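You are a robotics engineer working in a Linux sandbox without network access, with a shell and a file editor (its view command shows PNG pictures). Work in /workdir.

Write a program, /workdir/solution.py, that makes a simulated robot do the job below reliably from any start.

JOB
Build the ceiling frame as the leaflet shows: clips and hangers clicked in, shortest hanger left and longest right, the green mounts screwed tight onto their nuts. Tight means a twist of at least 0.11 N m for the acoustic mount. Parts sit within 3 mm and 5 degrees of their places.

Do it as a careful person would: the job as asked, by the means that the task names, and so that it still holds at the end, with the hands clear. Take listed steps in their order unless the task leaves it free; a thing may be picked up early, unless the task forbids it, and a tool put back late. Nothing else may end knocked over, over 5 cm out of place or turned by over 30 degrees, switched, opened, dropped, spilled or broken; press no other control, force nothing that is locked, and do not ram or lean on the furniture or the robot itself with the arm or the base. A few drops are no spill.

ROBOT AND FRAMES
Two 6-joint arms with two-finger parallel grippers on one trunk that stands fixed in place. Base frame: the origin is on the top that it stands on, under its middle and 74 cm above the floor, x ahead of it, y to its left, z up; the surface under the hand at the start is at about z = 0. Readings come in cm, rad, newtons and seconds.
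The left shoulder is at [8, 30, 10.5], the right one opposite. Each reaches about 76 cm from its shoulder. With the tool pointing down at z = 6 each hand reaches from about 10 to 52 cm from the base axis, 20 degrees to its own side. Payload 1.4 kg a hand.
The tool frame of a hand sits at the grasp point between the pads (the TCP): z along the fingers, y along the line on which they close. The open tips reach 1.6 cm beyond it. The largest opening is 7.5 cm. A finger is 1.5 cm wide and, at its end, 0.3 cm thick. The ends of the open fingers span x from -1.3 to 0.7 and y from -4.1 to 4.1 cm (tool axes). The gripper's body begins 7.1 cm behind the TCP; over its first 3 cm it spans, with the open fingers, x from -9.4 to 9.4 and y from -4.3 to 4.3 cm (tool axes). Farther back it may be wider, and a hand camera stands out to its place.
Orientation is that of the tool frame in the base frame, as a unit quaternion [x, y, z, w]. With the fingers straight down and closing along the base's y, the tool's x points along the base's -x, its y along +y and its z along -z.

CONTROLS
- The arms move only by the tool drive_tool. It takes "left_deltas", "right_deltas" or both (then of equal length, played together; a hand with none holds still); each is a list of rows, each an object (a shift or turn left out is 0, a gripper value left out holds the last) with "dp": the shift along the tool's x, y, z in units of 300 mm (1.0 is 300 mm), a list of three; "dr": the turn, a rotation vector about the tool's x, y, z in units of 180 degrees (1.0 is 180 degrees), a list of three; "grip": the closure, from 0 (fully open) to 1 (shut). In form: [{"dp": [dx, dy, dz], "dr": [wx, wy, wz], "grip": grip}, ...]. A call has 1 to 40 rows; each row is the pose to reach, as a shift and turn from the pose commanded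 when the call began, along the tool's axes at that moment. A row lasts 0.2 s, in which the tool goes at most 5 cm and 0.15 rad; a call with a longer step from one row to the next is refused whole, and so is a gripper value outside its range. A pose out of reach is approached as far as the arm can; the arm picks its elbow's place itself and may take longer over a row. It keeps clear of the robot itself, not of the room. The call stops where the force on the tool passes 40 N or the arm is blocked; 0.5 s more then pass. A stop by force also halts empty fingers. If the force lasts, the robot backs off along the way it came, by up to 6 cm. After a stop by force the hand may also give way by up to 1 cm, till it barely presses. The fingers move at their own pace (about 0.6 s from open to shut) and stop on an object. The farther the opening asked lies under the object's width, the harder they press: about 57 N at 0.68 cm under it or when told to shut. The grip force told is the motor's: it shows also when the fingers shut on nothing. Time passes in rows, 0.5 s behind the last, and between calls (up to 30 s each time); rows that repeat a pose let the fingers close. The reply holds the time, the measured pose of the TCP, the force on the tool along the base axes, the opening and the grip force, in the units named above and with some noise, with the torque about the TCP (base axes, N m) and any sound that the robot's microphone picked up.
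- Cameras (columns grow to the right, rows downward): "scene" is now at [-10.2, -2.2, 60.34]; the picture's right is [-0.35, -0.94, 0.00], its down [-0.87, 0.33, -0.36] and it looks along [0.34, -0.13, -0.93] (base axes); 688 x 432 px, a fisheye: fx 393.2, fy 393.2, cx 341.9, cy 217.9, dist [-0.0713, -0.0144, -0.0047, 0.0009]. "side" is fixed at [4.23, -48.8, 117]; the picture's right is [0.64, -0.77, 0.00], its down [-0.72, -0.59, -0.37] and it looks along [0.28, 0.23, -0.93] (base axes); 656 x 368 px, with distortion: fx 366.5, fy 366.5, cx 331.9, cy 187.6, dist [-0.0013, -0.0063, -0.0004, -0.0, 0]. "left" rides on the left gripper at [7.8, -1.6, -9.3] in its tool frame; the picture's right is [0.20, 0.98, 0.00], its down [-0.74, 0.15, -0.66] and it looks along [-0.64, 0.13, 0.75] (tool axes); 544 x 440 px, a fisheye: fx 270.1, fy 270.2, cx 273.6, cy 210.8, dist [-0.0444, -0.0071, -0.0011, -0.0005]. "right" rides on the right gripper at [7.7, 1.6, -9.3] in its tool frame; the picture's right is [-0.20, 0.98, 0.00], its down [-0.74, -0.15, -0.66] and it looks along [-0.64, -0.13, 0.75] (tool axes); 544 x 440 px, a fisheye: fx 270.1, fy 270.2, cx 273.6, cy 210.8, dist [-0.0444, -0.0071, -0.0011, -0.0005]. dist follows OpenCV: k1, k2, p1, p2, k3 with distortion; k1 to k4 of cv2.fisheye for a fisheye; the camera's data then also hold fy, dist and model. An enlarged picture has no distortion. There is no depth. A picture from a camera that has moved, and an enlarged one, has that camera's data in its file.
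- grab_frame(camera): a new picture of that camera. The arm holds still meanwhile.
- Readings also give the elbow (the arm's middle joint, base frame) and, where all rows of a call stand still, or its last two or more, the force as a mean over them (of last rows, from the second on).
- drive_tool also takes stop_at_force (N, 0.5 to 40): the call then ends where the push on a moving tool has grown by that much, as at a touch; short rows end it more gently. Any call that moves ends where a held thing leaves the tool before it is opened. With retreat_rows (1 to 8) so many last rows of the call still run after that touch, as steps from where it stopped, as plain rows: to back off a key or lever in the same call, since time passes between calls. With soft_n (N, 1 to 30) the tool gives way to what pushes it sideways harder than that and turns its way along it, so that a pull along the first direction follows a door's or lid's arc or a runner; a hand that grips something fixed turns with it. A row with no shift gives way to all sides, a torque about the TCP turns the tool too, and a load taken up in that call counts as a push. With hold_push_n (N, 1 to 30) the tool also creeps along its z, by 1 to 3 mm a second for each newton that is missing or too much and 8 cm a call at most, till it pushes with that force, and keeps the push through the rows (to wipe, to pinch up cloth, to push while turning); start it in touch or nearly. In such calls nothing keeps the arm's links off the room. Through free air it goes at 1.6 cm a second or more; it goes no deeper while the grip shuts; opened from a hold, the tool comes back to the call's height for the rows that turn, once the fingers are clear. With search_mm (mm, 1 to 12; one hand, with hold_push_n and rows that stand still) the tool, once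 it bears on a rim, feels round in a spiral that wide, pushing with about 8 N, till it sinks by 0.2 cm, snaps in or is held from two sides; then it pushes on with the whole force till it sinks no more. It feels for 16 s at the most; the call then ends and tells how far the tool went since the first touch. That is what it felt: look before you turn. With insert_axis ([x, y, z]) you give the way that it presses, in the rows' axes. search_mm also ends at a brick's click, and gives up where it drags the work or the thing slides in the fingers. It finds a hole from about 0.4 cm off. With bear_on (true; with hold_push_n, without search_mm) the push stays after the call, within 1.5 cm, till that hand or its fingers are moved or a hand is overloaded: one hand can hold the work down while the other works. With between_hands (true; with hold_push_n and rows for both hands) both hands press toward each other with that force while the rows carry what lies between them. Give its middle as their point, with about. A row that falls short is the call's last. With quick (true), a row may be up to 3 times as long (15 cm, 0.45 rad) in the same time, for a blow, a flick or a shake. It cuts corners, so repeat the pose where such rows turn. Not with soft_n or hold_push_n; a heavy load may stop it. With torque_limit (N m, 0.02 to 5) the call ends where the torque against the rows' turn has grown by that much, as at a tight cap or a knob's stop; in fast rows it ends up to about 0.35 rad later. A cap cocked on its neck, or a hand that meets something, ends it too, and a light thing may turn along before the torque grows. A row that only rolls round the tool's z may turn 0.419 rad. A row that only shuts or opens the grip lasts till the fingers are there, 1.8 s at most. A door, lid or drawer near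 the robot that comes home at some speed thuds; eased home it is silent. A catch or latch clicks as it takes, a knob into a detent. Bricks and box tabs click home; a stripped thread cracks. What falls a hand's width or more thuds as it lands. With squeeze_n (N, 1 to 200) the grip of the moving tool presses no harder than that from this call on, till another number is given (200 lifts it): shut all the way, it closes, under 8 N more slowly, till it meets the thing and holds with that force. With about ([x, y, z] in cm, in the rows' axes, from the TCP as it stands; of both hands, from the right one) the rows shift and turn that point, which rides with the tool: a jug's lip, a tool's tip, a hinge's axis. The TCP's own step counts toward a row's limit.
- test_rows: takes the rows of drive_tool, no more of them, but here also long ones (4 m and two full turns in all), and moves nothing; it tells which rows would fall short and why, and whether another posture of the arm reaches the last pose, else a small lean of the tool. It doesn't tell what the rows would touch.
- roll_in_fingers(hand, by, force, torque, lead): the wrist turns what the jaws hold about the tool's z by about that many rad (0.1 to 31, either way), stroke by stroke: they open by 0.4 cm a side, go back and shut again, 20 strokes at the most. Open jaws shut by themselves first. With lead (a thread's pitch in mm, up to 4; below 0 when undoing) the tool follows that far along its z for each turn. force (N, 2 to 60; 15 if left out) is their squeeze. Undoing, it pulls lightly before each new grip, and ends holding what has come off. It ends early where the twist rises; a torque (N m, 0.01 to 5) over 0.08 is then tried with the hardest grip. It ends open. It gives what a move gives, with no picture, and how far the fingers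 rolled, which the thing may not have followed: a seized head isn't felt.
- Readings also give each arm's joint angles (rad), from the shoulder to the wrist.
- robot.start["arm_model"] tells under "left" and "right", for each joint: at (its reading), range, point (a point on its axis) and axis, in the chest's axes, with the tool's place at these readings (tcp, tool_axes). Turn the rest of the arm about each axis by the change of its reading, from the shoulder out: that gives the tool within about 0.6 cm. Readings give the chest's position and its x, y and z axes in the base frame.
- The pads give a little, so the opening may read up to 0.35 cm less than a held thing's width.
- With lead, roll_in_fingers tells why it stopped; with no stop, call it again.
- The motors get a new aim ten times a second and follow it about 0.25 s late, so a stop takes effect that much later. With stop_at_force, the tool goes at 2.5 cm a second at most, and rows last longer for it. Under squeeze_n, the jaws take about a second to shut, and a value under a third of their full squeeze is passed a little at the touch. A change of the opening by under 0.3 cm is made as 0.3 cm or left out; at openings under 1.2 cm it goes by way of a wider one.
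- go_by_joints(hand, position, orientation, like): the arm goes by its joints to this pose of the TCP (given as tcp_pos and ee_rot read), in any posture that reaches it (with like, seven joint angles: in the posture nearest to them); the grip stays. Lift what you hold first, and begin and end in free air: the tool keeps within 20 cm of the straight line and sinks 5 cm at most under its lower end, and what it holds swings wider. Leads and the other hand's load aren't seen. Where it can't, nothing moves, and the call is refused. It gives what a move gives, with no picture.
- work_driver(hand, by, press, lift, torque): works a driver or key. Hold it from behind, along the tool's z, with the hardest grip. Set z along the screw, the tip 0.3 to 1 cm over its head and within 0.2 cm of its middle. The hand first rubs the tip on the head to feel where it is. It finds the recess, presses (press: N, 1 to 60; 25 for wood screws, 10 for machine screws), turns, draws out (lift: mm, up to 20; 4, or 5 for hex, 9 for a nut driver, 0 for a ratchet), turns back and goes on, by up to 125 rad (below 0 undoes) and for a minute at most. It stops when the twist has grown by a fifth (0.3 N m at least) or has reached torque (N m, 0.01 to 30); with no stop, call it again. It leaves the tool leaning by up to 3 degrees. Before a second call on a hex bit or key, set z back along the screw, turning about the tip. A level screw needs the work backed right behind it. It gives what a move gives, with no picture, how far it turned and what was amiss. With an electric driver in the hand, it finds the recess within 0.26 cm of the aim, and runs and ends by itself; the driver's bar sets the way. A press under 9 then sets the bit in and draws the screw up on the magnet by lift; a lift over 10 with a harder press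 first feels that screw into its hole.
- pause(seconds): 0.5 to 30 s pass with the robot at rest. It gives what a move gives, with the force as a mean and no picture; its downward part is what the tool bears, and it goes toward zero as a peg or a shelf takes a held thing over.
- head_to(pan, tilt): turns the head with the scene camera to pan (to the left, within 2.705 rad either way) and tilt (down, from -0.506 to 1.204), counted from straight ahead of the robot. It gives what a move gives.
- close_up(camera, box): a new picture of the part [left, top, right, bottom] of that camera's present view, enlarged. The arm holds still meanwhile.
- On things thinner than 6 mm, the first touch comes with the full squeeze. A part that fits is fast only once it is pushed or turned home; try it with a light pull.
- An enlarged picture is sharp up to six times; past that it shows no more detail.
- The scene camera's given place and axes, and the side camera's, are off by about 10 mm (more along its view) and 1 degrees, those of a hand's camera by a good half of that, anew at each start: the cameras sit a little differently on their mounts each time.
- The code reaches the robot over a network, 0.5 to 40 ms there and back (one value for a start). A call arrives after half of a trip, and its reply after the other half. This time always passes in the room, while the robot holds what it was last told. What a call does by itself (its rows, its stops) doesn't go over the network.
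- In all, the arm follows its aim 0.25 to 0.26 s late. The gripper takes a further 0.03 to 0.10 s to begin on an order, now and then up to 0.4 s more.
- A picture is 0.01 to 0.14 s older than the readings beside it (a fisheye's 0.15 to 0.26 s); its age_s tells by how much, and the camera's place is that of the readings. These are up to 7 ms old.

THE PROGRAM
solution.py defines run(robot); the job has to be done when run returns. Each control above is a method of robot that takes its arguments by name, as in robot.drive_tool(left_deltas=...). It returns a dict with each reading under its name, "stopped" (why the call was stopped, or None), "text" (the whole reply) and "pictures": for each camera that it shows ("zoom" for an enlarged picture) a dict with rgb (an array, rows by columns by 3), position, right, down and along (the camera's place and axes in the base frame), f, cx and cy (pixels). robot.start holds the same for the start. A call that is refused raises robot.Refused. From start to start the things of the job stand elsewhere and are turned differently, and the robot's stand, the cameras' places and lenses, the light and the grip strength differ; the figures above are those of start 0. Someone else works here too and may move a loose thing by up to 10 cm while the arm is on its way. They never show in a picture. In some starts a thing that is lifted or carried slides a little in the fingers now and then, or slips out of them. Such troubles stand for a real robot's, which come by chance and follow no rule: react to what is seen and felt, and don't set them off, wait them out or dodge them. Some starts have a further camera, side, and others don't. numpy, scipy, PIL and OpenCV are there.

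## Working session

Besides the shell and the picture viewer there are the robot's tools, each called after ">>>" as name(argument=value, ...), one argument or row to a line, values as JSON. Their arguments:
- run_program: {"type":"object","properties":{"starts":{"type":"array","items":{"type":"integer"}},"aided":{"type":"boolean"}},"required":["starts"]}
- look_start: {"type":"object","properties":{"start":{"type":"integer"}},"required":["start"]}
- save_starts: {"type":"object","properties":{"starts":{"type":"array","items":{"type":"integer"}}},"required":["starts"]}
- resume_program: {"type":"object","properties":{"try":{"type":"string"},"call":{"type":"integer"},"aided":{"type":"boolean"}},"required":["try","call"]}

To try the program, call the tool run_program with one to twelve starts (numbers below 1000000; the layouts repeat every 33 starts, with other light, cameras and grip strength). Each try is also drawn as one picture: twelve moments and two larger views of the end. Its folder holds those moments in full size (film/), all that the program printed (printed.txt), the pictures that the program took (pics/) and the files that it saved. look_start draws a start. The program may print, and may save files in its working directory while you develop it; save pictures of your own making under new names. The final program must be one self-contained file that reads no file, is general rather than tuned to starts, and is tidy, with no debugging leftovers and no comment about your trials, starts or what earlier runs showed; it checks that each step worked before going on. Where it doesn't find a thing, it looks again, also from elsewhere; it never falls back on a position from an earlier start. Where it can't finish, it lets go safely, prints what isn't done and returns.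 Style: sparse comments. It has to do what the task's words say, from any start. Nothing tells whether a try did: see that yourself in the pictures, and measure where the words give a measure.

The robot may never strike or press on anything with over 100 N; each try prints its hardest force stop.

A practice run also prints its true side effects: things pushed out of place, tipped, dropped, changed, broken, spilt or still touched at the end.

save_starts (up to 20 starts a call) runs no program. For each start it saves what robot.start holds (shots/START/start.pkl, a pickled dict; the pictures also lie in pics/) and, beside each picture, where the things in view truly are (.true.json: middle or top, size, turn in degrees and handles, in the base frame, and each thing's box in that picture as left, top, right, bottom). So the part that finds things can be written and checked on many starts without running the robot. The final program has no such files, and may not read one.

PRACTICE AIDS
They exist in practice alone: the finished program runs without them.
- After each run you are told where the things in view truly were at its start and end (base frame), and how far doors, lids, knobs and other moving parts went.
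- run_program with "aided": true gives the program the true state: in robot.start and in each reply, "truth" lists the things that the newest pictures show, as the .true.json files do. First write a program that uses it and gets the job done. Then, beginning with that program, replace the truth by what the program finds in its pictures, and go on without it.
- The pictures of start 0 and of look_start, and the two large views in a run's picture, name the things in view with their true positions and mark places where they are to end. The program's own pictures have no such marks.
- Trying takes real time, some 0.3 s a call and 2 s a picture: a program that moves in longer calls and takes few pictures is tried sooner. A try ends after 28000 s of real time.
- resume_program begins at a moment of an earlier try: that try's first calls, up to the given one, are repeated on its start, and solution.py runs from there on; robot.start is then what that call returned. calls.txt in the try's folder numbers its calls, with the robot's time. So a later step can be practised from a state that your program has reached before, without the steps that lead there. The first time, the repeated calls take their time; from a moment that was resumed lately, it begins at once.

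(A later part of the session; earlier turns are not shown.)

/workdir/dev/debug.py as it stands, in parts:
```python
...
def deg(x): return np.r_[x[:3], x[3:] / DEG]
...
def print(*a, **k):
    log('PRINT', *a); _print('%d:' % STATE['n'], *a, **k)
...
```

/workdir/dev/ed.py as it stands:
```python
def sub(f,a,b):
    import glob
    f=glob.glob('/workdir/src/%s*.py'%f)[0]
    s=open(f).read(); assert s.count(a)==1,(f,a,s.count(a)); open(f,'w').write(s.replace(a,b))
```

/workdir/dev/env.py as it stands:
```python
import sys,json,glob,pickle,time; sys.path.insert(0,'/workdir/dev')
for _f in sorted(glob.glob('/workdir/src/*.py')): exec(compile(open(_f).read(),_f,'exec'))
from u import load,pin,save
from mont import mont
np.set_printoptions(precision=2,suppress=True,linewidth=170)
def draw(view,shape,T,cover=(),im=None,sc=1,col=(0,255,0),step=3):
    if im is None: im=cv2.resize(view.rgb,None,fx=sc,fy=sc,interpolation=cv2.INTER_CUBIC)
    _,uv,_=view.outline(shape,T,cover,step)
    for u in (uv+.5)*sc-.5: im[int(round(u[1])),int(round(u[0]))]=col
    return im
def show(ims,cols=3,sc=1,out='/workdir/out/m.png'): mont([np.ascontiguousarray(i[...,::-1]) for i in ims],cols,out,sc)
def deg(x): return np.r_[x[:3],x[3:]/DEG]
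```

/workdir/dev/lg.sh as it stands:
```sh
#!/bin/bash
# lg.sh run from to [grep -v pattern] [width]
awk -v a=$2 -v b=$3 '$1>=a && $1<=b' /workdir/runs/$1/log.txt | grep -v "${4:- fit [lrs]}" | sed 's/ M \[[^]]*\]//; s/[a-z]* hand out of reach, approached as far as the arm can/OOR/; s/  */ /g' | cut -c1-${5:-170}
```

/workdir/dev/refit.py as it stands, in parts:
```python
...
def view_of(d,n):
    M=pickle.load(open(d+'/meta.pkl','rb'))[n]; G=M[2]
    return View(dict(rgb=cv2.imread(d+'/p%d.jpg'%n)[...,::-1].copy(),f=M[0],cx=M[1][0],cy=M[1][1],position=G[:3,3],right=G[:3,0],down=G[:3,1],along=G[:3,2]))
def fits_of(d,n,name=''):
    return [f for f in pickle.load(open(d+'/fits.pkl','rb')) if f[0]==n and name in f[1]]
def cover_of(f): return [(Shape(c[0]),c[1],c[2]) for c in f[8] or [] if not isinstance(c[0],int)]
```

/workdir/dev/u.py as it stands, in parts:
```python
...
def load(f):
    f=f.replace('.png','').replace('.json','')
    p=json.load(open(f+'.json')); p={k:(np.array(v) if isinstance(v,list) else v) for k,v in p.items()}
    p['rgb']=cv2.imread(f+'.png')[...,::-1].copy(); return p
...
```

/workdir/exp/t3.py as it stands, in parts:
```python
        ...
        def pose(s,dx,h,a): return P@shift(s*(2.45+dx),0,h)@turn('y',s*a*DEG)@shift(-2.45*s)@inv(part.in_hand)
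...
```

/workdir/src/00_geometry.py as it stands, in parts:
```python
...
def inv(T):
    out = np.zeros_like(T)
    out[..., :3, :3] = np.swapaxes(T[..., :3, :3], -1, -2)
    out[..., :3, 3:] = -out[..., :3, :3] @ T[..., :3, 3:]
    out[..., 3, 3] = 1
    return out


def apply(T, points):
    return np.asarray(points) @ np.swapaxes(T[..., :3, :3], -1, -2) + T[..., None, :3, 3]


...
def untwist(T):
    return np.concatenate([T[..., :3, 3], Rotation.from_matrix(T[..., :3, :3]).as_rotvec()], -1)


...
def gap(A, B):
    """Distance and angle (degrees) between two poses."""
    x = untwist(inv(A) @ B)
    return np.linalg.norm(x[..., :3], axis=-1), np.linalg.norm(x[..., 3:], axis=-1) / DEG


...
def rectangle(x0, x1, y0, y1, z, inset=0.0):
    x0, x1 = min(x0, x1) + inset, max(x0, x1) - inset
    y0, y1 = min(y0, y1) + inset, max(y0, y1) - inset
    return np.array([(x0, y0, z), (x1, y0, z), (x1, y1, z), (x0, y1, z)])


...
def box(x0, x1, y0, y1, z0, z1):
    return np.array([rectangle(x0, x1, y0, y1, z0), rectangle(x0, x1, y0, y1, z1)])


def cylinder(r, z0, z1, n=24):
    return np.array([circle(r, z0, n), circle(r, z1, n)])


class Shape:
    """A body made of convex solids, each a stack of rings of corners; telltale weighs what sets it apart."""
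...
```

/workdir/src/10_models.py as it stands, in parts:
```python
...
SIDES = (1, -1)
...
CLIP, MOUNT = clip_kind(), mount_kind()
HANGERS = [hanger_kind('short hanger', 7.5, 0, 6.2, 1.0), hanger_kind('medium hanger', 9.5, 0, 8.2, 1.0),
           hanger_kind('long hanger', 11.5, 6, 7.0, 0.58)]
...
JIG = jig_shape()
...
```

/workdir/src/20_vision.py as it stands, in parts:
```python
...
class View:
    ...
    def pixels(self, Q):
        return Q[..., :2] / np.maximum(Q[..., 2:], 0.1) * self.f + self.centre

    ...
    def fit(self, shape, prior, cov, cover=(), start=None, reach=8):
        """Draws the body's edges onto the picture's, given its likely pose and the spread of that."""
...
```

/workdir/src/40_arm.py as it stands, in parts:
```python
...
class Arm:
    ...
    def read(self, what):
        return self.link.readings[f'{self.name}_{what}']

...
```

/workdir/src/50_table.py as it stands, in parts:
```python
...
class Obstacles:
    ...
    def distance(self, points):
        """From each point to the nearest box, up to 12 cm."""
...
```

View /workdir/out/m.png

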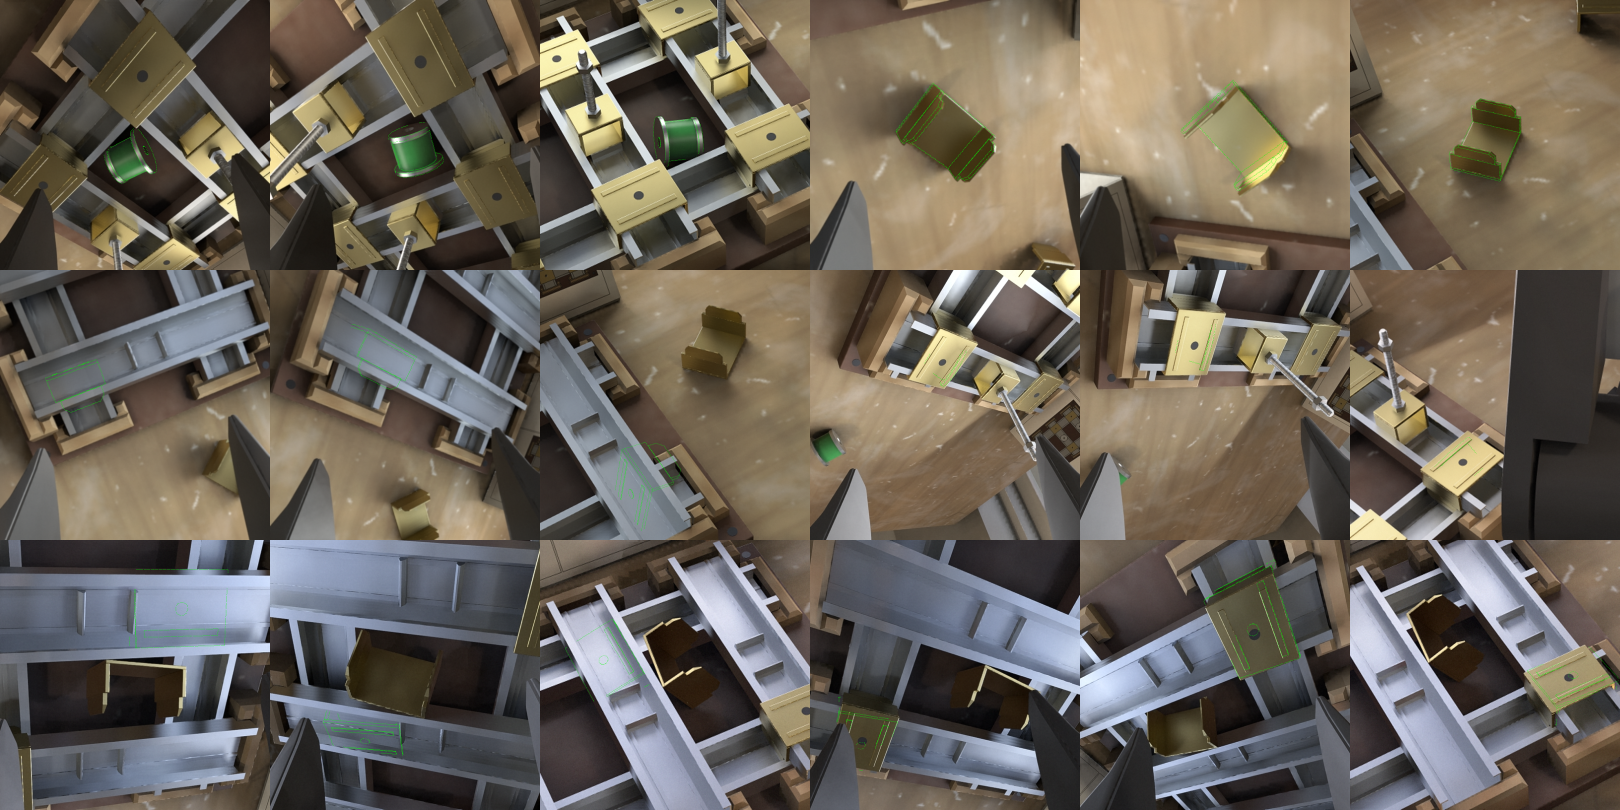

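```bash
cd /workdir; dev/lg.sh 045_start32 397 486 ' \. \|frame s' 130 | head -50; echo; dev/lg.sh 045_start52 1210 1262 ' \. \|frame s' 130 | head -30
```

```text
 399 604.7 fit right pic 399 clip s 0.38 0.38 n 339 p 45 sur 2.4 [ 0.28 -0.24 0.24 0.68 0.24 -0.3 ]
 399 604.7 fit right pic 399 clip s 0.32 0.32 n 274 p 19 sur 1.7 [-0.03 -0.32 -0.15 -0.47 -0.19 1.06]
 399 604.7 fit right pic 399 clip s 0.19 0.19 n 280 p -17 sur 0.4 [ 0. -0.01 -0.01 -0.57 0.1 0.17]
 400 604.7 fit right pic 400 clip s 0.37 0.37 n 334 p 41 sur 2.4 [ 0.27 -0.23 0.24 0.68 0.18 -0.3 ]
 400 604.7 fit right pic 400 clip s 0.31 0.31 n 269 p 17 sur 1.7 [-0.03 -0.32 -0.16 -0.45 -0.28 1.04]
 400 604.7 fit right pic 400 clip s 0.19 0.19 n 278 p -17 sur 0.4 [ 0.03 -0.01 -0.01 -0.67 0.16 -0.14]
 401 604.7 fit right pic 401 clip s 0.31 0.31 n 81 p 5 sur 0.4 [-0.12 0.01 -0.06 0.02 -0. -0.12]
 402 604.7 fit right pic 402 clip s 0.36 0.36 n 378 p 41 sur 2.6 [ 0.28 -0.24 0.27 0.68 0.32 -0.31]
 402 604.7 fit right pic 402 clip s 0.31 0.31 n 299 p 19 sur 1.9 [-0.03 -0.33 -0.17 -0.65 -0.34 1.05]
 402 604.7 fit right pic 402 clip s 0.17 0.17 n 312 p -23 sur 0.6 [-0.03 -0.01 -0. -0.69 0.16 0.3 ]
 403 604.7 fit right pic 403 clip s 0.12 0.12 n 176 p -22 sur 0.8 [-0.11 0.05 -0.02 -0.02 -0.56 -0.19]
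 403 604.7 fit right pic 403 clip s 0.18 0.18 n 178 p -12 sur 0.6 [ 0.1 -0.09 0.02 -0.28 0.06 -0.17]
 404 604.7 fit right pic 404 clip s 0.12 0.12 n 190 p -24 sur 0.8 [-0.1 0.06 -0.02 -0.02 -0.52 -0.12]
 404 604.7 fit right pic 404 clip s 0.18 0.18 n 190 p -14 sur 0.5 [ 0.1 -0.08 0.03 -0.18 0.03 -0.11]
 404 604.7 > search_by_hand 
 412 622.8 EXAM clip around [ -3. -12. 4.] score 0.04 at [ -8.5 -15. 3.1] tilt 163 []
 412 622.8 > search_by_hand 
 420 644.8 EXAM clip around [ -6. -12. 4.] score 0.02 at [ -9. -10.4 4.7] tilt 24 []
 420 644.8 > search_by_head 
 424 660.6 fit scene pic 424 clip s 0.35 0.35 n 358 p 36 sur 1.9 [ 0.1 -0.03 0.09 0.56 0.3 0.19]
 424 660.6 fit scene pic 424 clip s 0.23 0.23 n 290 p -7 sur 1.3 [-0. 0.24 -0.01 -0.26 -0.44 -1.48]
 425 660.6 fit scene pic 425 clip s 0.36 0.36 n 358 p 40 sur 1.6 [ 0.08 -0.02 0.06 0.49 0.24 0.09]
 425 660.6 fit scene pic 425 clip s 0.24 0.24 n 286 p -2 sur 1.9 [ 0.02 -0.07 -0.02 -0.73 -0.88 -0.78]
 428 664.3 fit scene pic 428 clip s 0.35 0.35 n 356 p 34 sur 2.1 [ 0.08 -0.1 0.1 0.8 -0.35 0.56]
 428 664.3 fit scene pic 428 clip s 0.19 0.19 n 286 p -17 sur 3.2 [ 0.68 -0.47 -0.1 -0.44 1.01 -1.13]
 429 664.3 fit scene pic 429 clip s 0.21 0.21 n 291 p -13 sur 2.1 [-0.12 0.07 0. -0.36 -0.94 -3.18]
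 430 664.3 fit scene pic 430 clip s 0.33 0.33 n 356 p 30 sur 1.9 [ 0.09 -0.12 0.1 0.57 -0.39 0.51]
 430 664.3 fit scene pic 430 clip s 0.20 0.20 n 287 p -14 sur 3.1 [ 0.7 -0.46 -0.12 -0.39 0.48 -1.54]
 433 668.4 fit scene pic 433 clip s 0.36 0.36 n 379 p 42 sur 3.0 [-0.01 -0.02 0.22 0.22 1.09 0.39]
 433 668.4 fit scene pic 433 clip s 0.31 0.31 n 250 p 15 sur 3.8 [-0.04 0.03 0.64 -1.59 -0.63 -1.02]
 434 668.4 fit scene pic 434 clip s 0.19 0.19 n 346 p -21 sur 0.7 [-0.15 -0.04 -0. 0.2 0.25 0.14]
 434 668.4 fit scene pic 434 clip s 0.16 0.16 n 396 p -34 sur 0.7 [-0.09 0.07 -0. 0.31 -0.45 0.24]
 435 668.4 fit scene pic 435 clip s 0.25 0.25 n 285 p 1 sur 1.6 [-0.19 0.02 0.03 -0.42 0.89 -0.49]
 435 668.4 fit scene pic 435 clip s 0.16 0.16 n 284 p -26 sur 1.5 [-0. 0.17 -0.18 -1.51 0.64 -0.08]
 436 668.4 fit scene pic 436 clip s 0.28 0.28 n 276 p 7 sur 1.9 [-0.04 0.09 -0.03 0.09 1.3 0.56]
 436 668.4 fit scene pic 436 clip s 0.32 0.32 n 250 p 16 sur 3.9 [-0.04 0.03 0.63 -1.62 -0.68 -1.01]
 437 668.4 fit scene pic 437 clip s 0.23 0.23 n 285 p -5 sur 0.8 [-0.15 0.04 0.01 -0.25 0.21 -0.62]
 437 668.4 fit scene pic 437 clip s 0.14 0.14 n 284 p -32 sur 1.3 [-0.02 0.01 -0.16 -1.71 0.63 -0.22]
 438 668.4 fit scene pic 438 clip s 0.36 0.36 n 379 p 41 sur 3.0 [-0.01 -0.02 0.23 0.19 1.07 0.4 ]
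 438 668.4 fit scene pic 438 clip s 0.28 0.28 n 277 p 8 sur 2.1 [-0.06 0.09 -0.02 0.14 1.26 0.78]
 438 668.4 fit scene pic 438 clip s 0.32 0.32 n 250 p 17 sur 3.8 [-0.04 0.04 0.63 -1.61 -0.6 -0.98]
 439 668.4 fit scene pic 439 clip s 0.31 0.31 n 349 p 19 sur 3.0 [ 0.06 0.18 -0.02 5.37 -1.15 0.11]
 440 668.4 fit scene pic 440 clip s 0.19 0.19 n 346 p -22 sur 0.7 [-0.15 -0.04 0. 0.27 0.19 0.13]
 440 668.4 fit scene pic 440 clip s 0.17 0.17 n 395 p -33 sur 0.8 [-0.09 0.07 -0. 0.21 -0.53 0.29]
 443 675.2 fit scene pic 443 clip s 0.34 0.34 n 349 p 31 sur 1.9 [ 0.04 -0.05 0.09 0.16 -1.09 0.26]
 443 675.2 fit scene pic 443 clip s 0.22 0.22 n 283 p -7 sur 0.9 [ 0.07 -0.04 0. -0.5 0.03 -0.07]
 444 675.2 fit scene pic 444 clip s 0.36 0.36 n 350 p 37 sur 1.8 [ 0.04 -0.04 0.09 0.22 -1.09 0.05]
 444 675.2 fit scene pic 444 clip s 0.22 0.22 n 283 p -9 sur 1.1 [ 0.08 -0.04 -0.01 -0.59 -0.14 0.16]
 447 678.9 fit scene pic 447 clip s 0.16 0.16 n 163 p -14 sur 1.6 [-0.02 -0.01 0.01 -0.54 0.09 -2.81]
 448 678.9 fit scene pic 448 clip s 0.29 0.29 n 174 p 8 sur 4.6 [ 0.22 0.73 -0.16 -0.15 -2.99 -0.78]

1211 1973.7 > search_by_hand 
1219 1982.6 EXAM mount around [-6. -9. 4.] score 0.13 at [ -7.1 -11.3 3.5] tilt 96 []
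1219 1982.6 > search_by_hand 
1227 2003.2 EXAM mount around [-9. -9. 4.] score 0.15 at [ -7.2 -10.9 4.6] tilt 118 []
1227 2003.2 > search_by_head 
1237 2022.1 fit scene pic 1237 mount s 0.19 0.19 n 83 p -5 sur 2.7 [-0.21 0.56 -0.45 -0.77 -0.31 0.1 ]
1237 2022.1 fit scene pic 1237 mount s 0.15 0.15 n 103 p -11 sur 1.0 [ 0.01 0.06 -0.08 -1.74 0.19 0.19]
1238 2022.1 fit scene pic 1238 mount s 0.24 0.24 n 81 p -1 sur 1.9 [-0.07 0.23 -0.31 2.86 -0.56 -0.32]
1238 2022.1 fit scene pic 1238 mount s 0.14 0.14 n 103 p -11 sur 1.0 [ 0.01 0.07 -0.09 -1.44 0.37 0.16]
1241 2024.7 fit scene pic 1241 mount s 0.27 0.27 n 150 p 4 sur 2.2 [-0.05 0.38 -0.14 2.46 1.13 -0.29]
1242 2024.7 fit scene pic 1242 mount s 0.23 0.23 n 154 p -4 sur 1.2 [-0.03 -0.05 -0.1 -0.45 0.9 0.05]
1243 2024.7 fit scene pic 1243 mount s 0.13 0.13 n 139 p -16 sur 1.8 [ 0.02 -0.33 0.1 2.48 -0.29 -0.27]
1244 2024.7 fit scene pic 1244 mount s 0.08 0.08 n 125 p -22 sur 0.1 [ 0.01 0. -0. 0.02 -0.01 -0.25]
1247 2028.1 fit scene pic 1247 mount s 0.17 0.17 n 86 p -7 sur 1.4 [-0.04 -0.05 -0.4 0.69 -0.29 -0.07]
1252 2032.7 fit scene pic 1252 mount s 0.17 0.17 n 110 p -9 sur 1.2 [-0.08 0.3 -0.08 0.11 0.13 -0. ]
1255 2035.5 fit scene pic 1255 mount s 0.10 0.10 n 165 p -25 sur 1.3 [-0.27 -0.06 0.01 0.36 -0.46 0.17]
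1258 2037.5 fit scene pic 1258 mount s 0.14 0.14 n 136 p -16 sur 1.2 [ 0.02 -0.1 0.07 -2.2 -0.28 0.26]
1258 2037.5 > search_by_hand 
1261 2041.8 fit right pic 1261 mount s 0.10 0.10 n 216 p -33 sur 2.2 [ 0.54 -0.4 -0.06 0.6 -0.08 0.04]
1261 2041.8 > search_by_hand 
```

```bash
cd /workdir; cat dev/refit.py dev/t_survey.py | head -90
```

```text
exec(open('/workdir/dev/env.py').read())
def view_of(d,n):
    M=pickle.load(open(d+'/meta.pkl','rb'))[n]; G=M[2]
    return View(dict(rgb=cv2.imread(d+'/p%d.jpg'%n)[...,::-1].copy(),f=M[0],cx=M[1][0],cy=M[1][1],position=G[:3,3],right=G[:3,0],down=G[:3,1],along=G[:3,2]))
def fits_of(d,n,name=''):
    return [f for f in pickle.load(open(d+'/fits.pkl','rb')) if f[0]==n and name in f[1]]
def cover_of(f): return [(Shape(c[0]),c[1],c[2]) for c in f[8] or [] if not isinstance(c[0],int)]
exec(open('dev/env.py').read())
def truth(s):
    return json.load(open(f'shots/{s%33}/pics/000_scene.true.json'))['things']
def sight(cal,view,reading,shape,pose,pcov,searches=1,cover=()):
    camera,ccov=cal.predict(reading); prior=inv(camera)@pose; ccov=moved(ccov,inv(prior)); cov=pcov+ccov
    fit=view.locate(shape,prior,cov,cover,searches)
    x=untwist(inv(prior)@fit.pose); fit.raw=camera@fit.pose; fit.world=fit.raw@twist(-ccov@np.linalg.solve(cov,x)); return fit
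def learn(cal,reading,fit,pose,pcov):
    A=adjoint(inv(fit.pose)); cal.add(reading,pose@inv(fit.pose),A.T@np.linalg.solve(np.eye(6)+fit.information@pcov,fit.information)@A)
for d in sys.argv[1:]:
    s=int(d.split('start')[1]); t0=time.time()
    views=[View(load(f)) for f in sorted(glob.glob(d+'/pics/*zoom.png'))[6:]]
    cal=Calibration(lambda v,g: twist(v[6:])@g@twist(v[:6]),np.zeros(12),np.r_[1,1,1.5,np.ones(3)*DEG,.3,.3,.3,np.ones(3)*.2*DEG],spread(.05,.05))
    best=None
    for v in views[3:9]:
        for P in Scan(v,v.given,(5,65,-55,55)).best(JIG,np.arange(-12,13,2)*DEG,1):
            f=sight(cal,v,v.given,JIG,P,spread((2,2,.01),(.01,.01,3)),2)
            if best is None or f.score*f.count>best[0].score*best[0].count: best=(f,v)
    f,v=best; B=flat(*f.world[:2,3],heading(f.world)); learn(cal,v.given,f,B,spread(.01,.01))
    for v in views:
        f=sight(cal,v,v.given,JIG,B,spread(.01,.01))
        if f.score>.35 and f.count>200: learn(cal,v.given,f,B,spread(.01,.01))
    print(s,'jig',B[:2,3],heading(B)/DEG,best[0].score,len(cal.poses),time.time()-t0)
    C=[]
    for iv,v in enumerate(views):
        cam=cal.predict(v.given)[0]; c=v.on_plane(cam,np.array([[0,0],[688,0],[0,688],[688,688]]),0)
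        area=(max(c[:,0].min(),-8),min(c[:,0].max(),80),max(c[:,1].min(),-92),min(c[:,1].max(),92)); sc=Scan(v,cam,area)
        for k in KINDS:
            rest=k.rest(k.rests[0]); sh=Shape(k.shape.placed(rest))
            yaws=[0] if k.round else np.arange(0,2*np.pi if k in HANGERS else np.pi,0.4/sh.radius)
            for P in sc.best(sh,yaws,k.count+3):
                l=(inv(B)@P)[:2,3]
                if abs(l[1])<18 and l[0]>-14: continue
                if not v.inside(v.pixels(apply(inv(cam)@P,sh.starts))).all(): continue
                f=sight(cal,v,v.given,sh,P,spread((.3,.3,.05),(.5,.5,.5/sh.radius/DEG)),0)
                C.append((f.score,k,f.world,iv,f.count,sh))
    C.sort(key=lambda c:-c[0]); acc=[]
    T=truth(s)
    for c in C:
        p=c[2][:2,3]
        same=[a for a in acc if (lambda l:(np.abs(l)<a[5].high[:2]+1).all())((inv(a[2])@c[2])[:2,3])]
        if same: same[0][6].append((c[1].name[:8],round(c[0],2))) if c[1]!=same[0][1] and c[1].name[:8] not in [x[0] for x in same[0][6]] else 0; continue
        acc.append(c+([],))
    for c in acc[:21]:
        t=min(T,key=lambda t:np.linalg.norm(t['centre'][:2]-c[2][:2,3])); e=c[2][:2,3]-t['centre'][:2]
        print('  %.2f %-14s'%(c[0],c[1].name),c[2][:2,3],'OK ' if np.linalg.norm(e)<4 and c[1].name in t['name'] else '-- ',e if np.linalg.norm(e)<4 else '',[(a,float(b)) for a,b in c[6][:2]])
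    print(time.time()-t0)
```

```bash
cd /workdir; cat > /tmp/e.py <<'E'
import sys; sys.path.insert(0,'/workdir/dev')
from ed import sub
sub('00',"""        self.radius = np.linalg.norm(self.high - self.middle)
""","""        self.radius = np.linalg.norm(self.high - self.middle)
        past1, past2, outside = (self.distance((self.starts + self.ends) / 2 + 0.01 * (a * self.faces1 + b * self.faces2))
                                 for a, b in ((1, -1), (-1, 1), (1, 1)))
        self.seam = (np.minimum(past1, past2) < 0) & (outside > 0) & ~self.smooth
""")
sub('00',"np.maximum(c1, c2) > 0.05)\n","np.maximum(c1, c2) > 0.05) & ~self.seam\n")
E
python3 /tmp/e.py; cat > dev/t_seam.py <<'E'
exec(open('/workdir/dev/refit.py').read())
import copy,collections
K={k.name:k for k in [LONG,SHORT,CLIP,MOUNT]+HANGERS}
OLD={}
for n,k in K.items():
    OLD[n]=copy.copy(k.shape); OLD[n].seam=np.zeros_like(k.shape.seam); L=np.linalg.norm(k.shape.ends-k.shape.starts,axis=1); print(n,'seam share %.2f'%(L[k.shape.seam].sum()/L[~k.shape.smooth].sum()),end='; ')
print('jig',JIG.seam.mean())
R=collections.defaultdict(list); rng=np.random.default_rng(0)
for d in sys.argv[1:]:
    d='/workdir/runs/'+d; F=[f for f in pickle.load(open(d+'/fits.pkl','rb')) if f[1] in K and f[8] is not None and f[1]!='mount']
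    for i in rng.permutation(len(F))[:90]:
        f=F[i]; v=view_of(d,f[0]); c=cover_of(f)
        a,b=(v.fit(s,f[4],f[5],c,f[6]) for s in (OLD[f[1]],K[f[1]].shape))
        R[f[1].split()[-1],'hi' if a.score>.42 else 'mid' if a.score>.3 else 'lo'].append((a.score,b.score,a.plain,b.plain,a.proof,b.proof,b.count/max(a.count,1),*gap(a.pose,b.pose)))
for k in sorted(R): r=np.array(R[k]); print(k,len(r),r.mean(0),'max gap',r[:,-2:].max(0))
E
python3 dev/t_seam.py 045_start32 045_start64 045_start33 045_start30 045_start77 045_start56
```

```text
long channel seam share 0.38; short channel seam share 0.35; clip seam share 0.37; mount seam share 0.00; short hanger seam share 0.20; medium hanger seam share 0.20; long hanger seam share 0.20; jig 0.04975124378109453
('channel', 'hi') 203 [ 0.61  0.61  0.68  0.67 11.77 11.9   0.92  0.02  0.19] max gap [0.36 3.9 ]
('channel', 'lo') 10 [  0.26   0.26   0.44   0.43 -13.77 -13.22   0.93   0.04   0.07] max gap [0.3  0.32]
('channel', 'mid') 51 [ 0.36  0.36  0.57  0.57 -9.64 -9.17  0.92  0.02  0.16] max gap [0.11 3.41]
('clip', 'hi') 88 [  0.64   0.66   0.64   0.66 137.78 125.89   0.88   0.02   0.24] max gap [0.29 3.35]
('clip', 'lo') 38 [  0.2    0.2    0.2    0.2  -11.06  -9.32   0.79   0.09   0.5 ] max gap [0.31 2.76]
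('clip', 'mid') 8 [ 0.33  0.35  0.33  0.35 25.06 23.54  0.69  0.12  1.21] max gap [0.23 2.64]
('hanger', 'hi') 77 [ 0.53  0.53  0.61  0.61 23.02 23.38  0.91  0.02  0.16] max gap [0.25 1.43]
('hanger', 'lo') 31 [ 0.21  0.2   0.23  0.21 -7.23 -6.78  0.85  0.18  0.71] max gap [0.81 3.38]
('hanger', 'mid') 34 [0.38 0.39 0.48 0.49 3.11 3.63 0.86 0.08 0.38] max gap [0.48 2.91]
```

```bash
cd /workdir; cat > /tmp/t.py <<'E'
exec(open('/workdir/dev/refit.py').read())
d='/workdir/runs/045_start32'; ims=[]
for n in (399,424,433):
    f=fits_of(d,n,'clip')[0]; v=view_of(d,n); b=v.fit(CLIP.shape,f[4],f[5],cover_of(f),f[6]); print(n,f[2],b.score,b.count)
    c=v.pixels(apply(b.pose,[CLIP.shape.middle]))[0].astype(int); r=int(5*v.f/b.pose[2,3])
    crop=lambda im,s: cv2.resize(im[max(0,(c[1]-r)*s):(c[1]+r)*s,max(0,(c[0]-r)*s):(c[0]+r)*s],(500,500),interpolation=cv2.INTER_AREA)
    ims.insert(len(ims)//2,crop(cv2.convertScaleAbs(v.rgb,alpha=1.5),1)); ims.append(crop(draw(v,CLIP.shape,b.pose,sc=2),2))
show(ims,3)
E
python3 /tmp/t.py
```

```text
399 0.38215137422537954 0.4784752440793461 212
424 0.35192048941254334 0.39331863350628843 228
433 0.36097154020194167 0.2719944414056829 255
```

View /workdir/out/m.png

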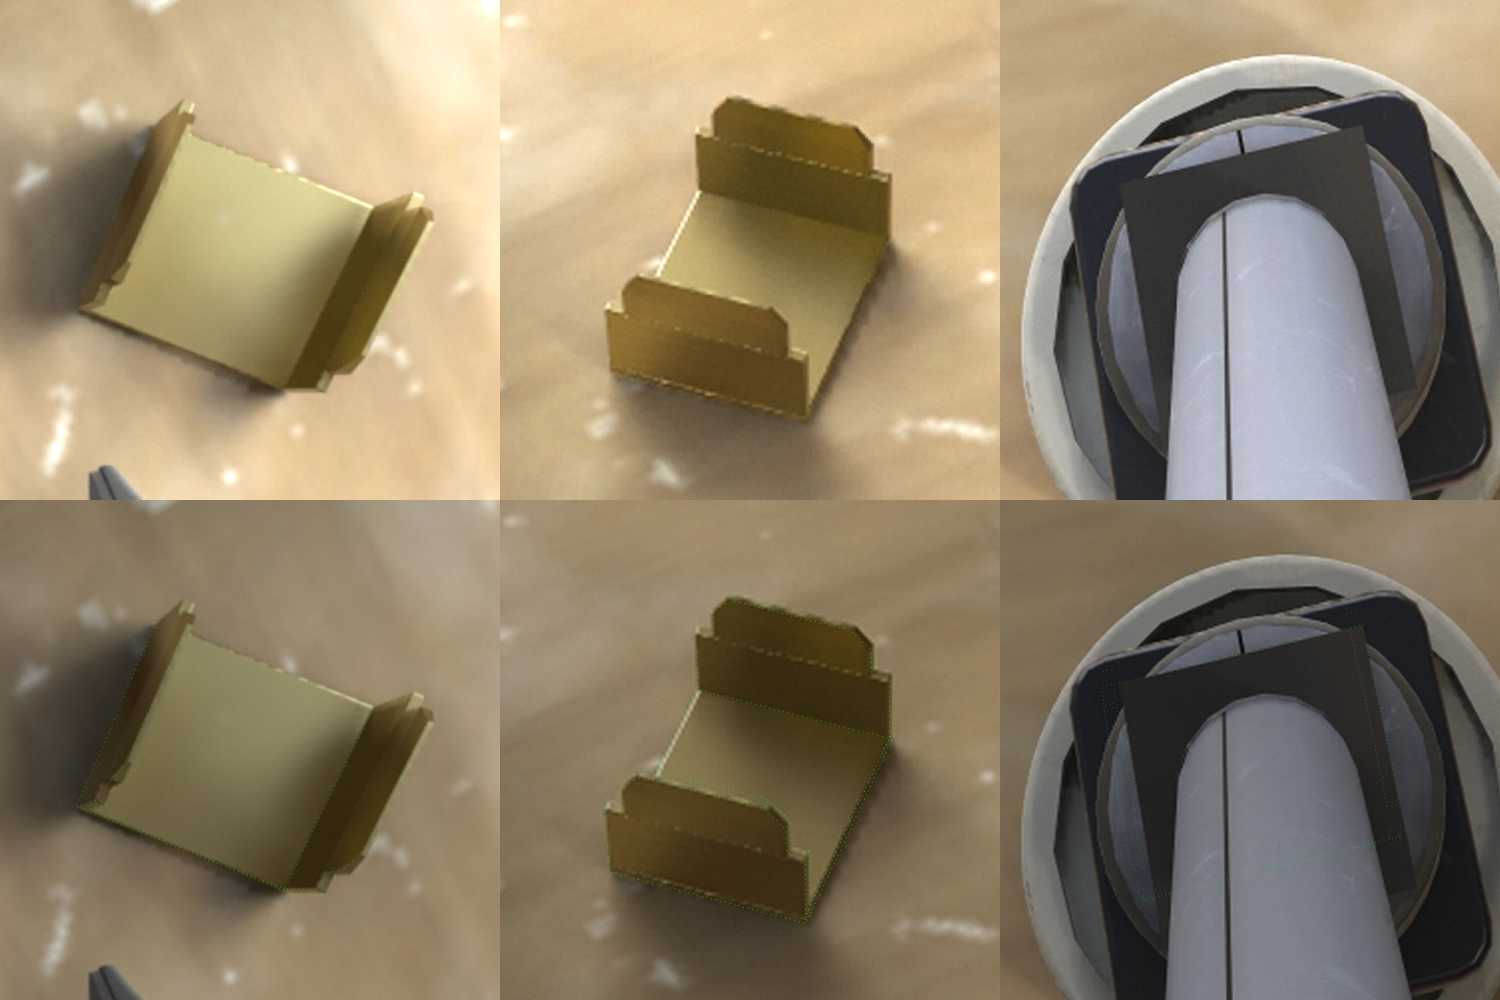

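```bash
cd /workdir; cat > dev/cad_clip2.py <<'E'
exec(open('/workdir/dev/refit.py').read())
S=[]
d='/workdir/runs/045_start32'
for n in (399,424,428,443): f=fits_of(d,n,'clip')[0]; S.append([view_of(d,n),f[4],f[5],cover_of(f),f[6]])
rng=np.random.default_rng(0)
for r in ('045_start64','045_start33','045_start30','045_start77','045_start56'):
    d='/workdir/runs/'+r; F=[f for f in pickle.load(open(d+'/fits.pkl','rb')) if f[1]=='clip' and f[2]>.5 and abs(inv(f[6])[2,3])<.8*f[6][2,3]]
    for i in rng.permutation(len(F))[:2]: f=F[i]; S.append([view_of(d,f[0]),f[4],f[5],cover_of(f),f[6]])
P=dict(a=2.7,b=2.11,top=3.07,under=2.84,inner=2.45,root=1.1,ti=2.4,to=2.62,ti0=2.4,to0=2.62,w=1.715,w0=1.27,knee=.42,z0=0)
def shape(p):
    g=type('G',(),p); solids=[box(-g.a,g.a,-g.b,g.b,g.under,g.top),cylinder(.36,g.top,g.top+.02,16)]
    for s in SIDES:
        solids.append(box(g.inner*s,g.a*s,-g.b,g.b,g.root,g.under))
        solids.append(np.array([rectangle(i*s,o*s,-y,y,z) for i,o,y,z in ((g.ti0,g.to0,g.w0,g.z0),(g.ti,g.to,g.w,g.knee),(g.ti,g.to,g.w,g.root))]))
    return Shape(solids)
def ev(p):
    sh=shape(p); F=[v.fit(sh,a,b*4,c,e,4) for v,a,b,c,e in S]; return np.array([f.score for f in F]),F
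W=np.r_[np.full(4,2.),np.ones(len(S)-4)]
best,F=ev(P); print(len(S),best)
for step in (.1,.06,.03,.03):
    for ks in [('ti','ti0'),('to','to0'),('ti','to','ti0','to0')]+[(k,) for k in P if k not in ('top',)]:
        for sg in (1,-1):
            while True:
                Q={**P,**{k:P[k]+sg*step for k in ks}}
                if Q['to']-Q['ti']<.08 or Q['to0']-Q['ti0']<.03 or Q['a']-Q['inner']<.1: break
                s,F2=ev(Q)
                if s@W<=best@W+.01: break
                P,best,F=Q,s,F2
    for x,f in zip(S,F): x[4]=f.pose
    print({k:round(v,2) for k,v in P.items()},best)
ims=[]; sh=shape(P)
for (v,*_),b in list(zip(S,F))[:2]+list(zip(S,F))[4:8]:
    c=v.pixels(apply(b.pose,[sh.middle]))[0].astype(int); r=int(4.2*v.f/b.pose[2,3])
    ims.append(cv2.resize(draw(v,sh,b.pose,sc=2,step=2,col=(255,0,0))[max(0,(c[1]-r)*2):(c[1]+r)*2,max(0,(c[0]-r)*2):(c[0]+r)*2],(500,500),interpolation=cv2.INTER_CUBIC))
show(ims,3)
E
time python3 dev/cad_clip2.py
```

```text
14 [0.4  0.39 0.36 0.39 0.57 0.57 0.68 0.51 0.53 0.57 0.57 0.69 0.6  0.63]
{'a': 2.7, 'b': 2.11, 'top': 3.07, 'under': 2.84, 'inner': 2.45, 'root': 1.2, 'ti': 2.5, 'to': 2.72, 'ti0': 2.5, 'to0': 2.62, 'w': 1.72, 'w0': 1.37, 'knee': 0.42, 'z0': 0} [0.47 0.46 0.43 0.44 0.6  0.66 0.73 0.53 0.61 0.64 0.61 0.72 0.69 0.71]
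{'a': 2.7, 'b': 2.11, 'top': 3.07, 'under': 2.84, 'inner': 2.45, 'root': 1.2, 'ti': 2.44, 'to': 2.72, 'ti0': 2.56, 'to0': 2.62, 'w': 1.72, 'w0': 1.37, 'knee': 0.42, 'z0': 0.06} [0.47 0.51 0.47 0.5  0.56 0.62 0.71 0.53 0.63 0.61 0.6  0.72 0.68 0.7 ]
{'a': 2.7, 'b': 2.08, 'top': 3.07, 'under': 2.84, 'inner': 2.45, 'root': 1.2, 'ti': 2.44, 'to': 2.72, 'ti0': 2.56, 'to0': 2.59, 'w': 1.69, 'w0': 1.37, 'knee': 0.42, 'z0': 0.03} [0.48 0.55 0.49 0.55 0.56 0.6  0.7  0.53 0.61 0.62 0.58 0.71 0.66 0.68]
{'a': 2.7, 'b': 2.08, 'top': 3.07, 'under': 2.84, 'inner': 2.45, 'root': 1.17, 'ti': 2.44, 'to': 2.72, 'ti0': 2.56, 'to0': 2.59, 'w': 1.69, 'w0': 1.37, 'knee': 0.39, 'z0': 0.03} [0.5  0.52 0.48 0.53 0.58 0.63 0.71 0.54 0.65 0.62 0.63 0.73 0.69 0.68]
real	0m21.227s
user	0m21.271s
sys	0m0.151s
```

View /workdir/out/m.png

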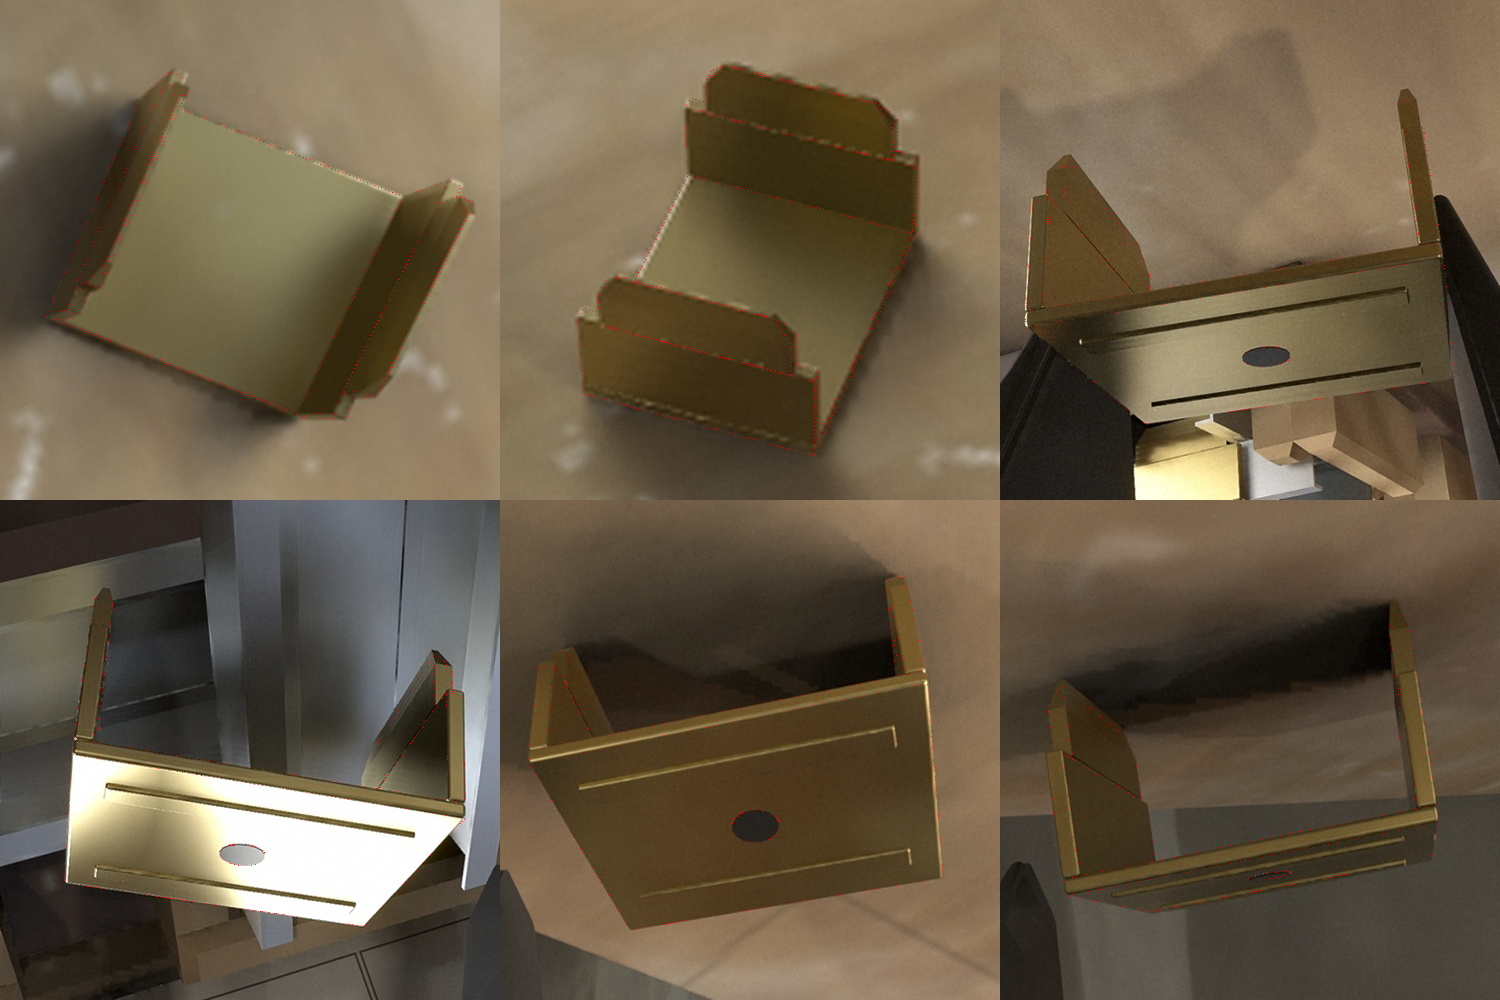

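```bash
cd /workdir; sed -e '/^for step in/,$d' dev/cad_clip2.py > /tmp/t.py; cat >> /tmp/t.py <<'E'
_shape=shape
for name,Q in (('old',dict(P,ti=2.45,to=2.7,ti0=2.45,to0=2.7)),('new',dict(P,b=2.1,root=1.19,ti=2.45,to=2.7,ti0=2.55,to0=2.6,w=1.7,w0=1.37,knee=.4,z0=0))):
  for seam in (0,1):
    def shape(p):
        s=_shape(p); s.seam&=bool(seam); return s
    s,F=ev(Q); print(name,seam,s[:4].mean().round(3),s[4:].mean().round(3),np.mean([deg(untwist(inv(x[4])@f.pose)) for x,f in zip(S[4:],F[4:])],0))
E
python3 /tmp/t.py
```

```text
14 [0.4  0.39 0.36 0.39 0.57 0.57 0.68 0.51 0.53 0.57 0.57 0.69 0.6  0.63]
old 0 0.369 0.634 [-0.   -0.   -0.   -0.    0.01 -0.02]
old 1 0.408 0.658 [ 0.    0.   -0.    0.   -0.01 -0.05]
new 0 0.472 0.624 [ 0.02  0.01  0.02 -0.07 -0.22  0.06]
new 1 0.534 0.647 [ 0.01  0.02  0.01 -0.06 -0.06  0.04]
```

```bash
cd /workdir; cat > /tmp/e.py <<'E'
import sys; sys.path.insert(0,'/workdir/dev')
from ed import sub
sub('10',"""        solids.append(box(2.45 * s, 2.7 * s, -2.11, 2.11, 1.1, 2.84))
        solids.append(np.array([rectangle(2.45 * s, 2.7 * s, -y, y, z)
                                for y, z in ((1.27, 0), (1.715, 0.42), (1.715, 1.1))]))
""","""        solids.append(box(2.45 * s, 2.7 * s, -2.11, 2.11, 1.19, 2.84))
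        solids.append(np.array([rectangle(2.45 * s, 2.7 * s, -y, y, z, inset)
                                for y, z, inset in ((1.47, 0, 0.1), (1.7, 0.4, 0), (1.7, 1.19, 0))]))
""")
E
python3 /tmp/e.py; cat > /tmp/t.py <<'E'
exec(open('/workdir/dev/refit.py').read())
d='/workdir/runs/045_start52'; M=pickle.load(open(d+'/meta.pkl','rb')); P=np.array([[24.9,-55.2,1.7]]); L=[]
for n,(f,c,G) in M.items():
    if n>1200:
        Q=apply(inv(G),P)[0]; uv=Q[:2]/Q[2]*f+c
        if Q[2]>0 and (np.abs(uv-c)<c*.9).all() and G[2,3]<55: L.append((n,int(f),uv.astype(int).tolist(),int(Q[2])))
print(len(L),L[:14])
show([cv2.resize(view_of(d,l[0]).rgb,(380,380),interpolation=cv2.INTER_AREA) for l in L[:8]],4)
E
python3 /tmp/t.py; awk '$1>1200' runs/045_start52/log.txt | grep -c 'search_by_hand';  awk '$1>1200' runs/045_start52/log.txt | grep -c 'EXAM'
```

```text
125 [(1207, 668, [50, 406], 38), (1209, 625, [29, 350], 37), (1211, 304, [409, 358], 26), (1217, 687, [427, 718], 31), (1219, 669, [369, 684], 33), (1225, 596, [388, 661], 30), (1227, 757, [115, 714], 32), (1260, 302, [250, 316], 24), (1261, 1314, [231, 299], 24), (1267, 623, [417, 704], 29), (1269, 819, [389, 680], 39), (1275, 572, [397, 608], 29), (1277, 751, [310, 614], 36), (1291, 724, [414, 755], 31)]
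104
94
```

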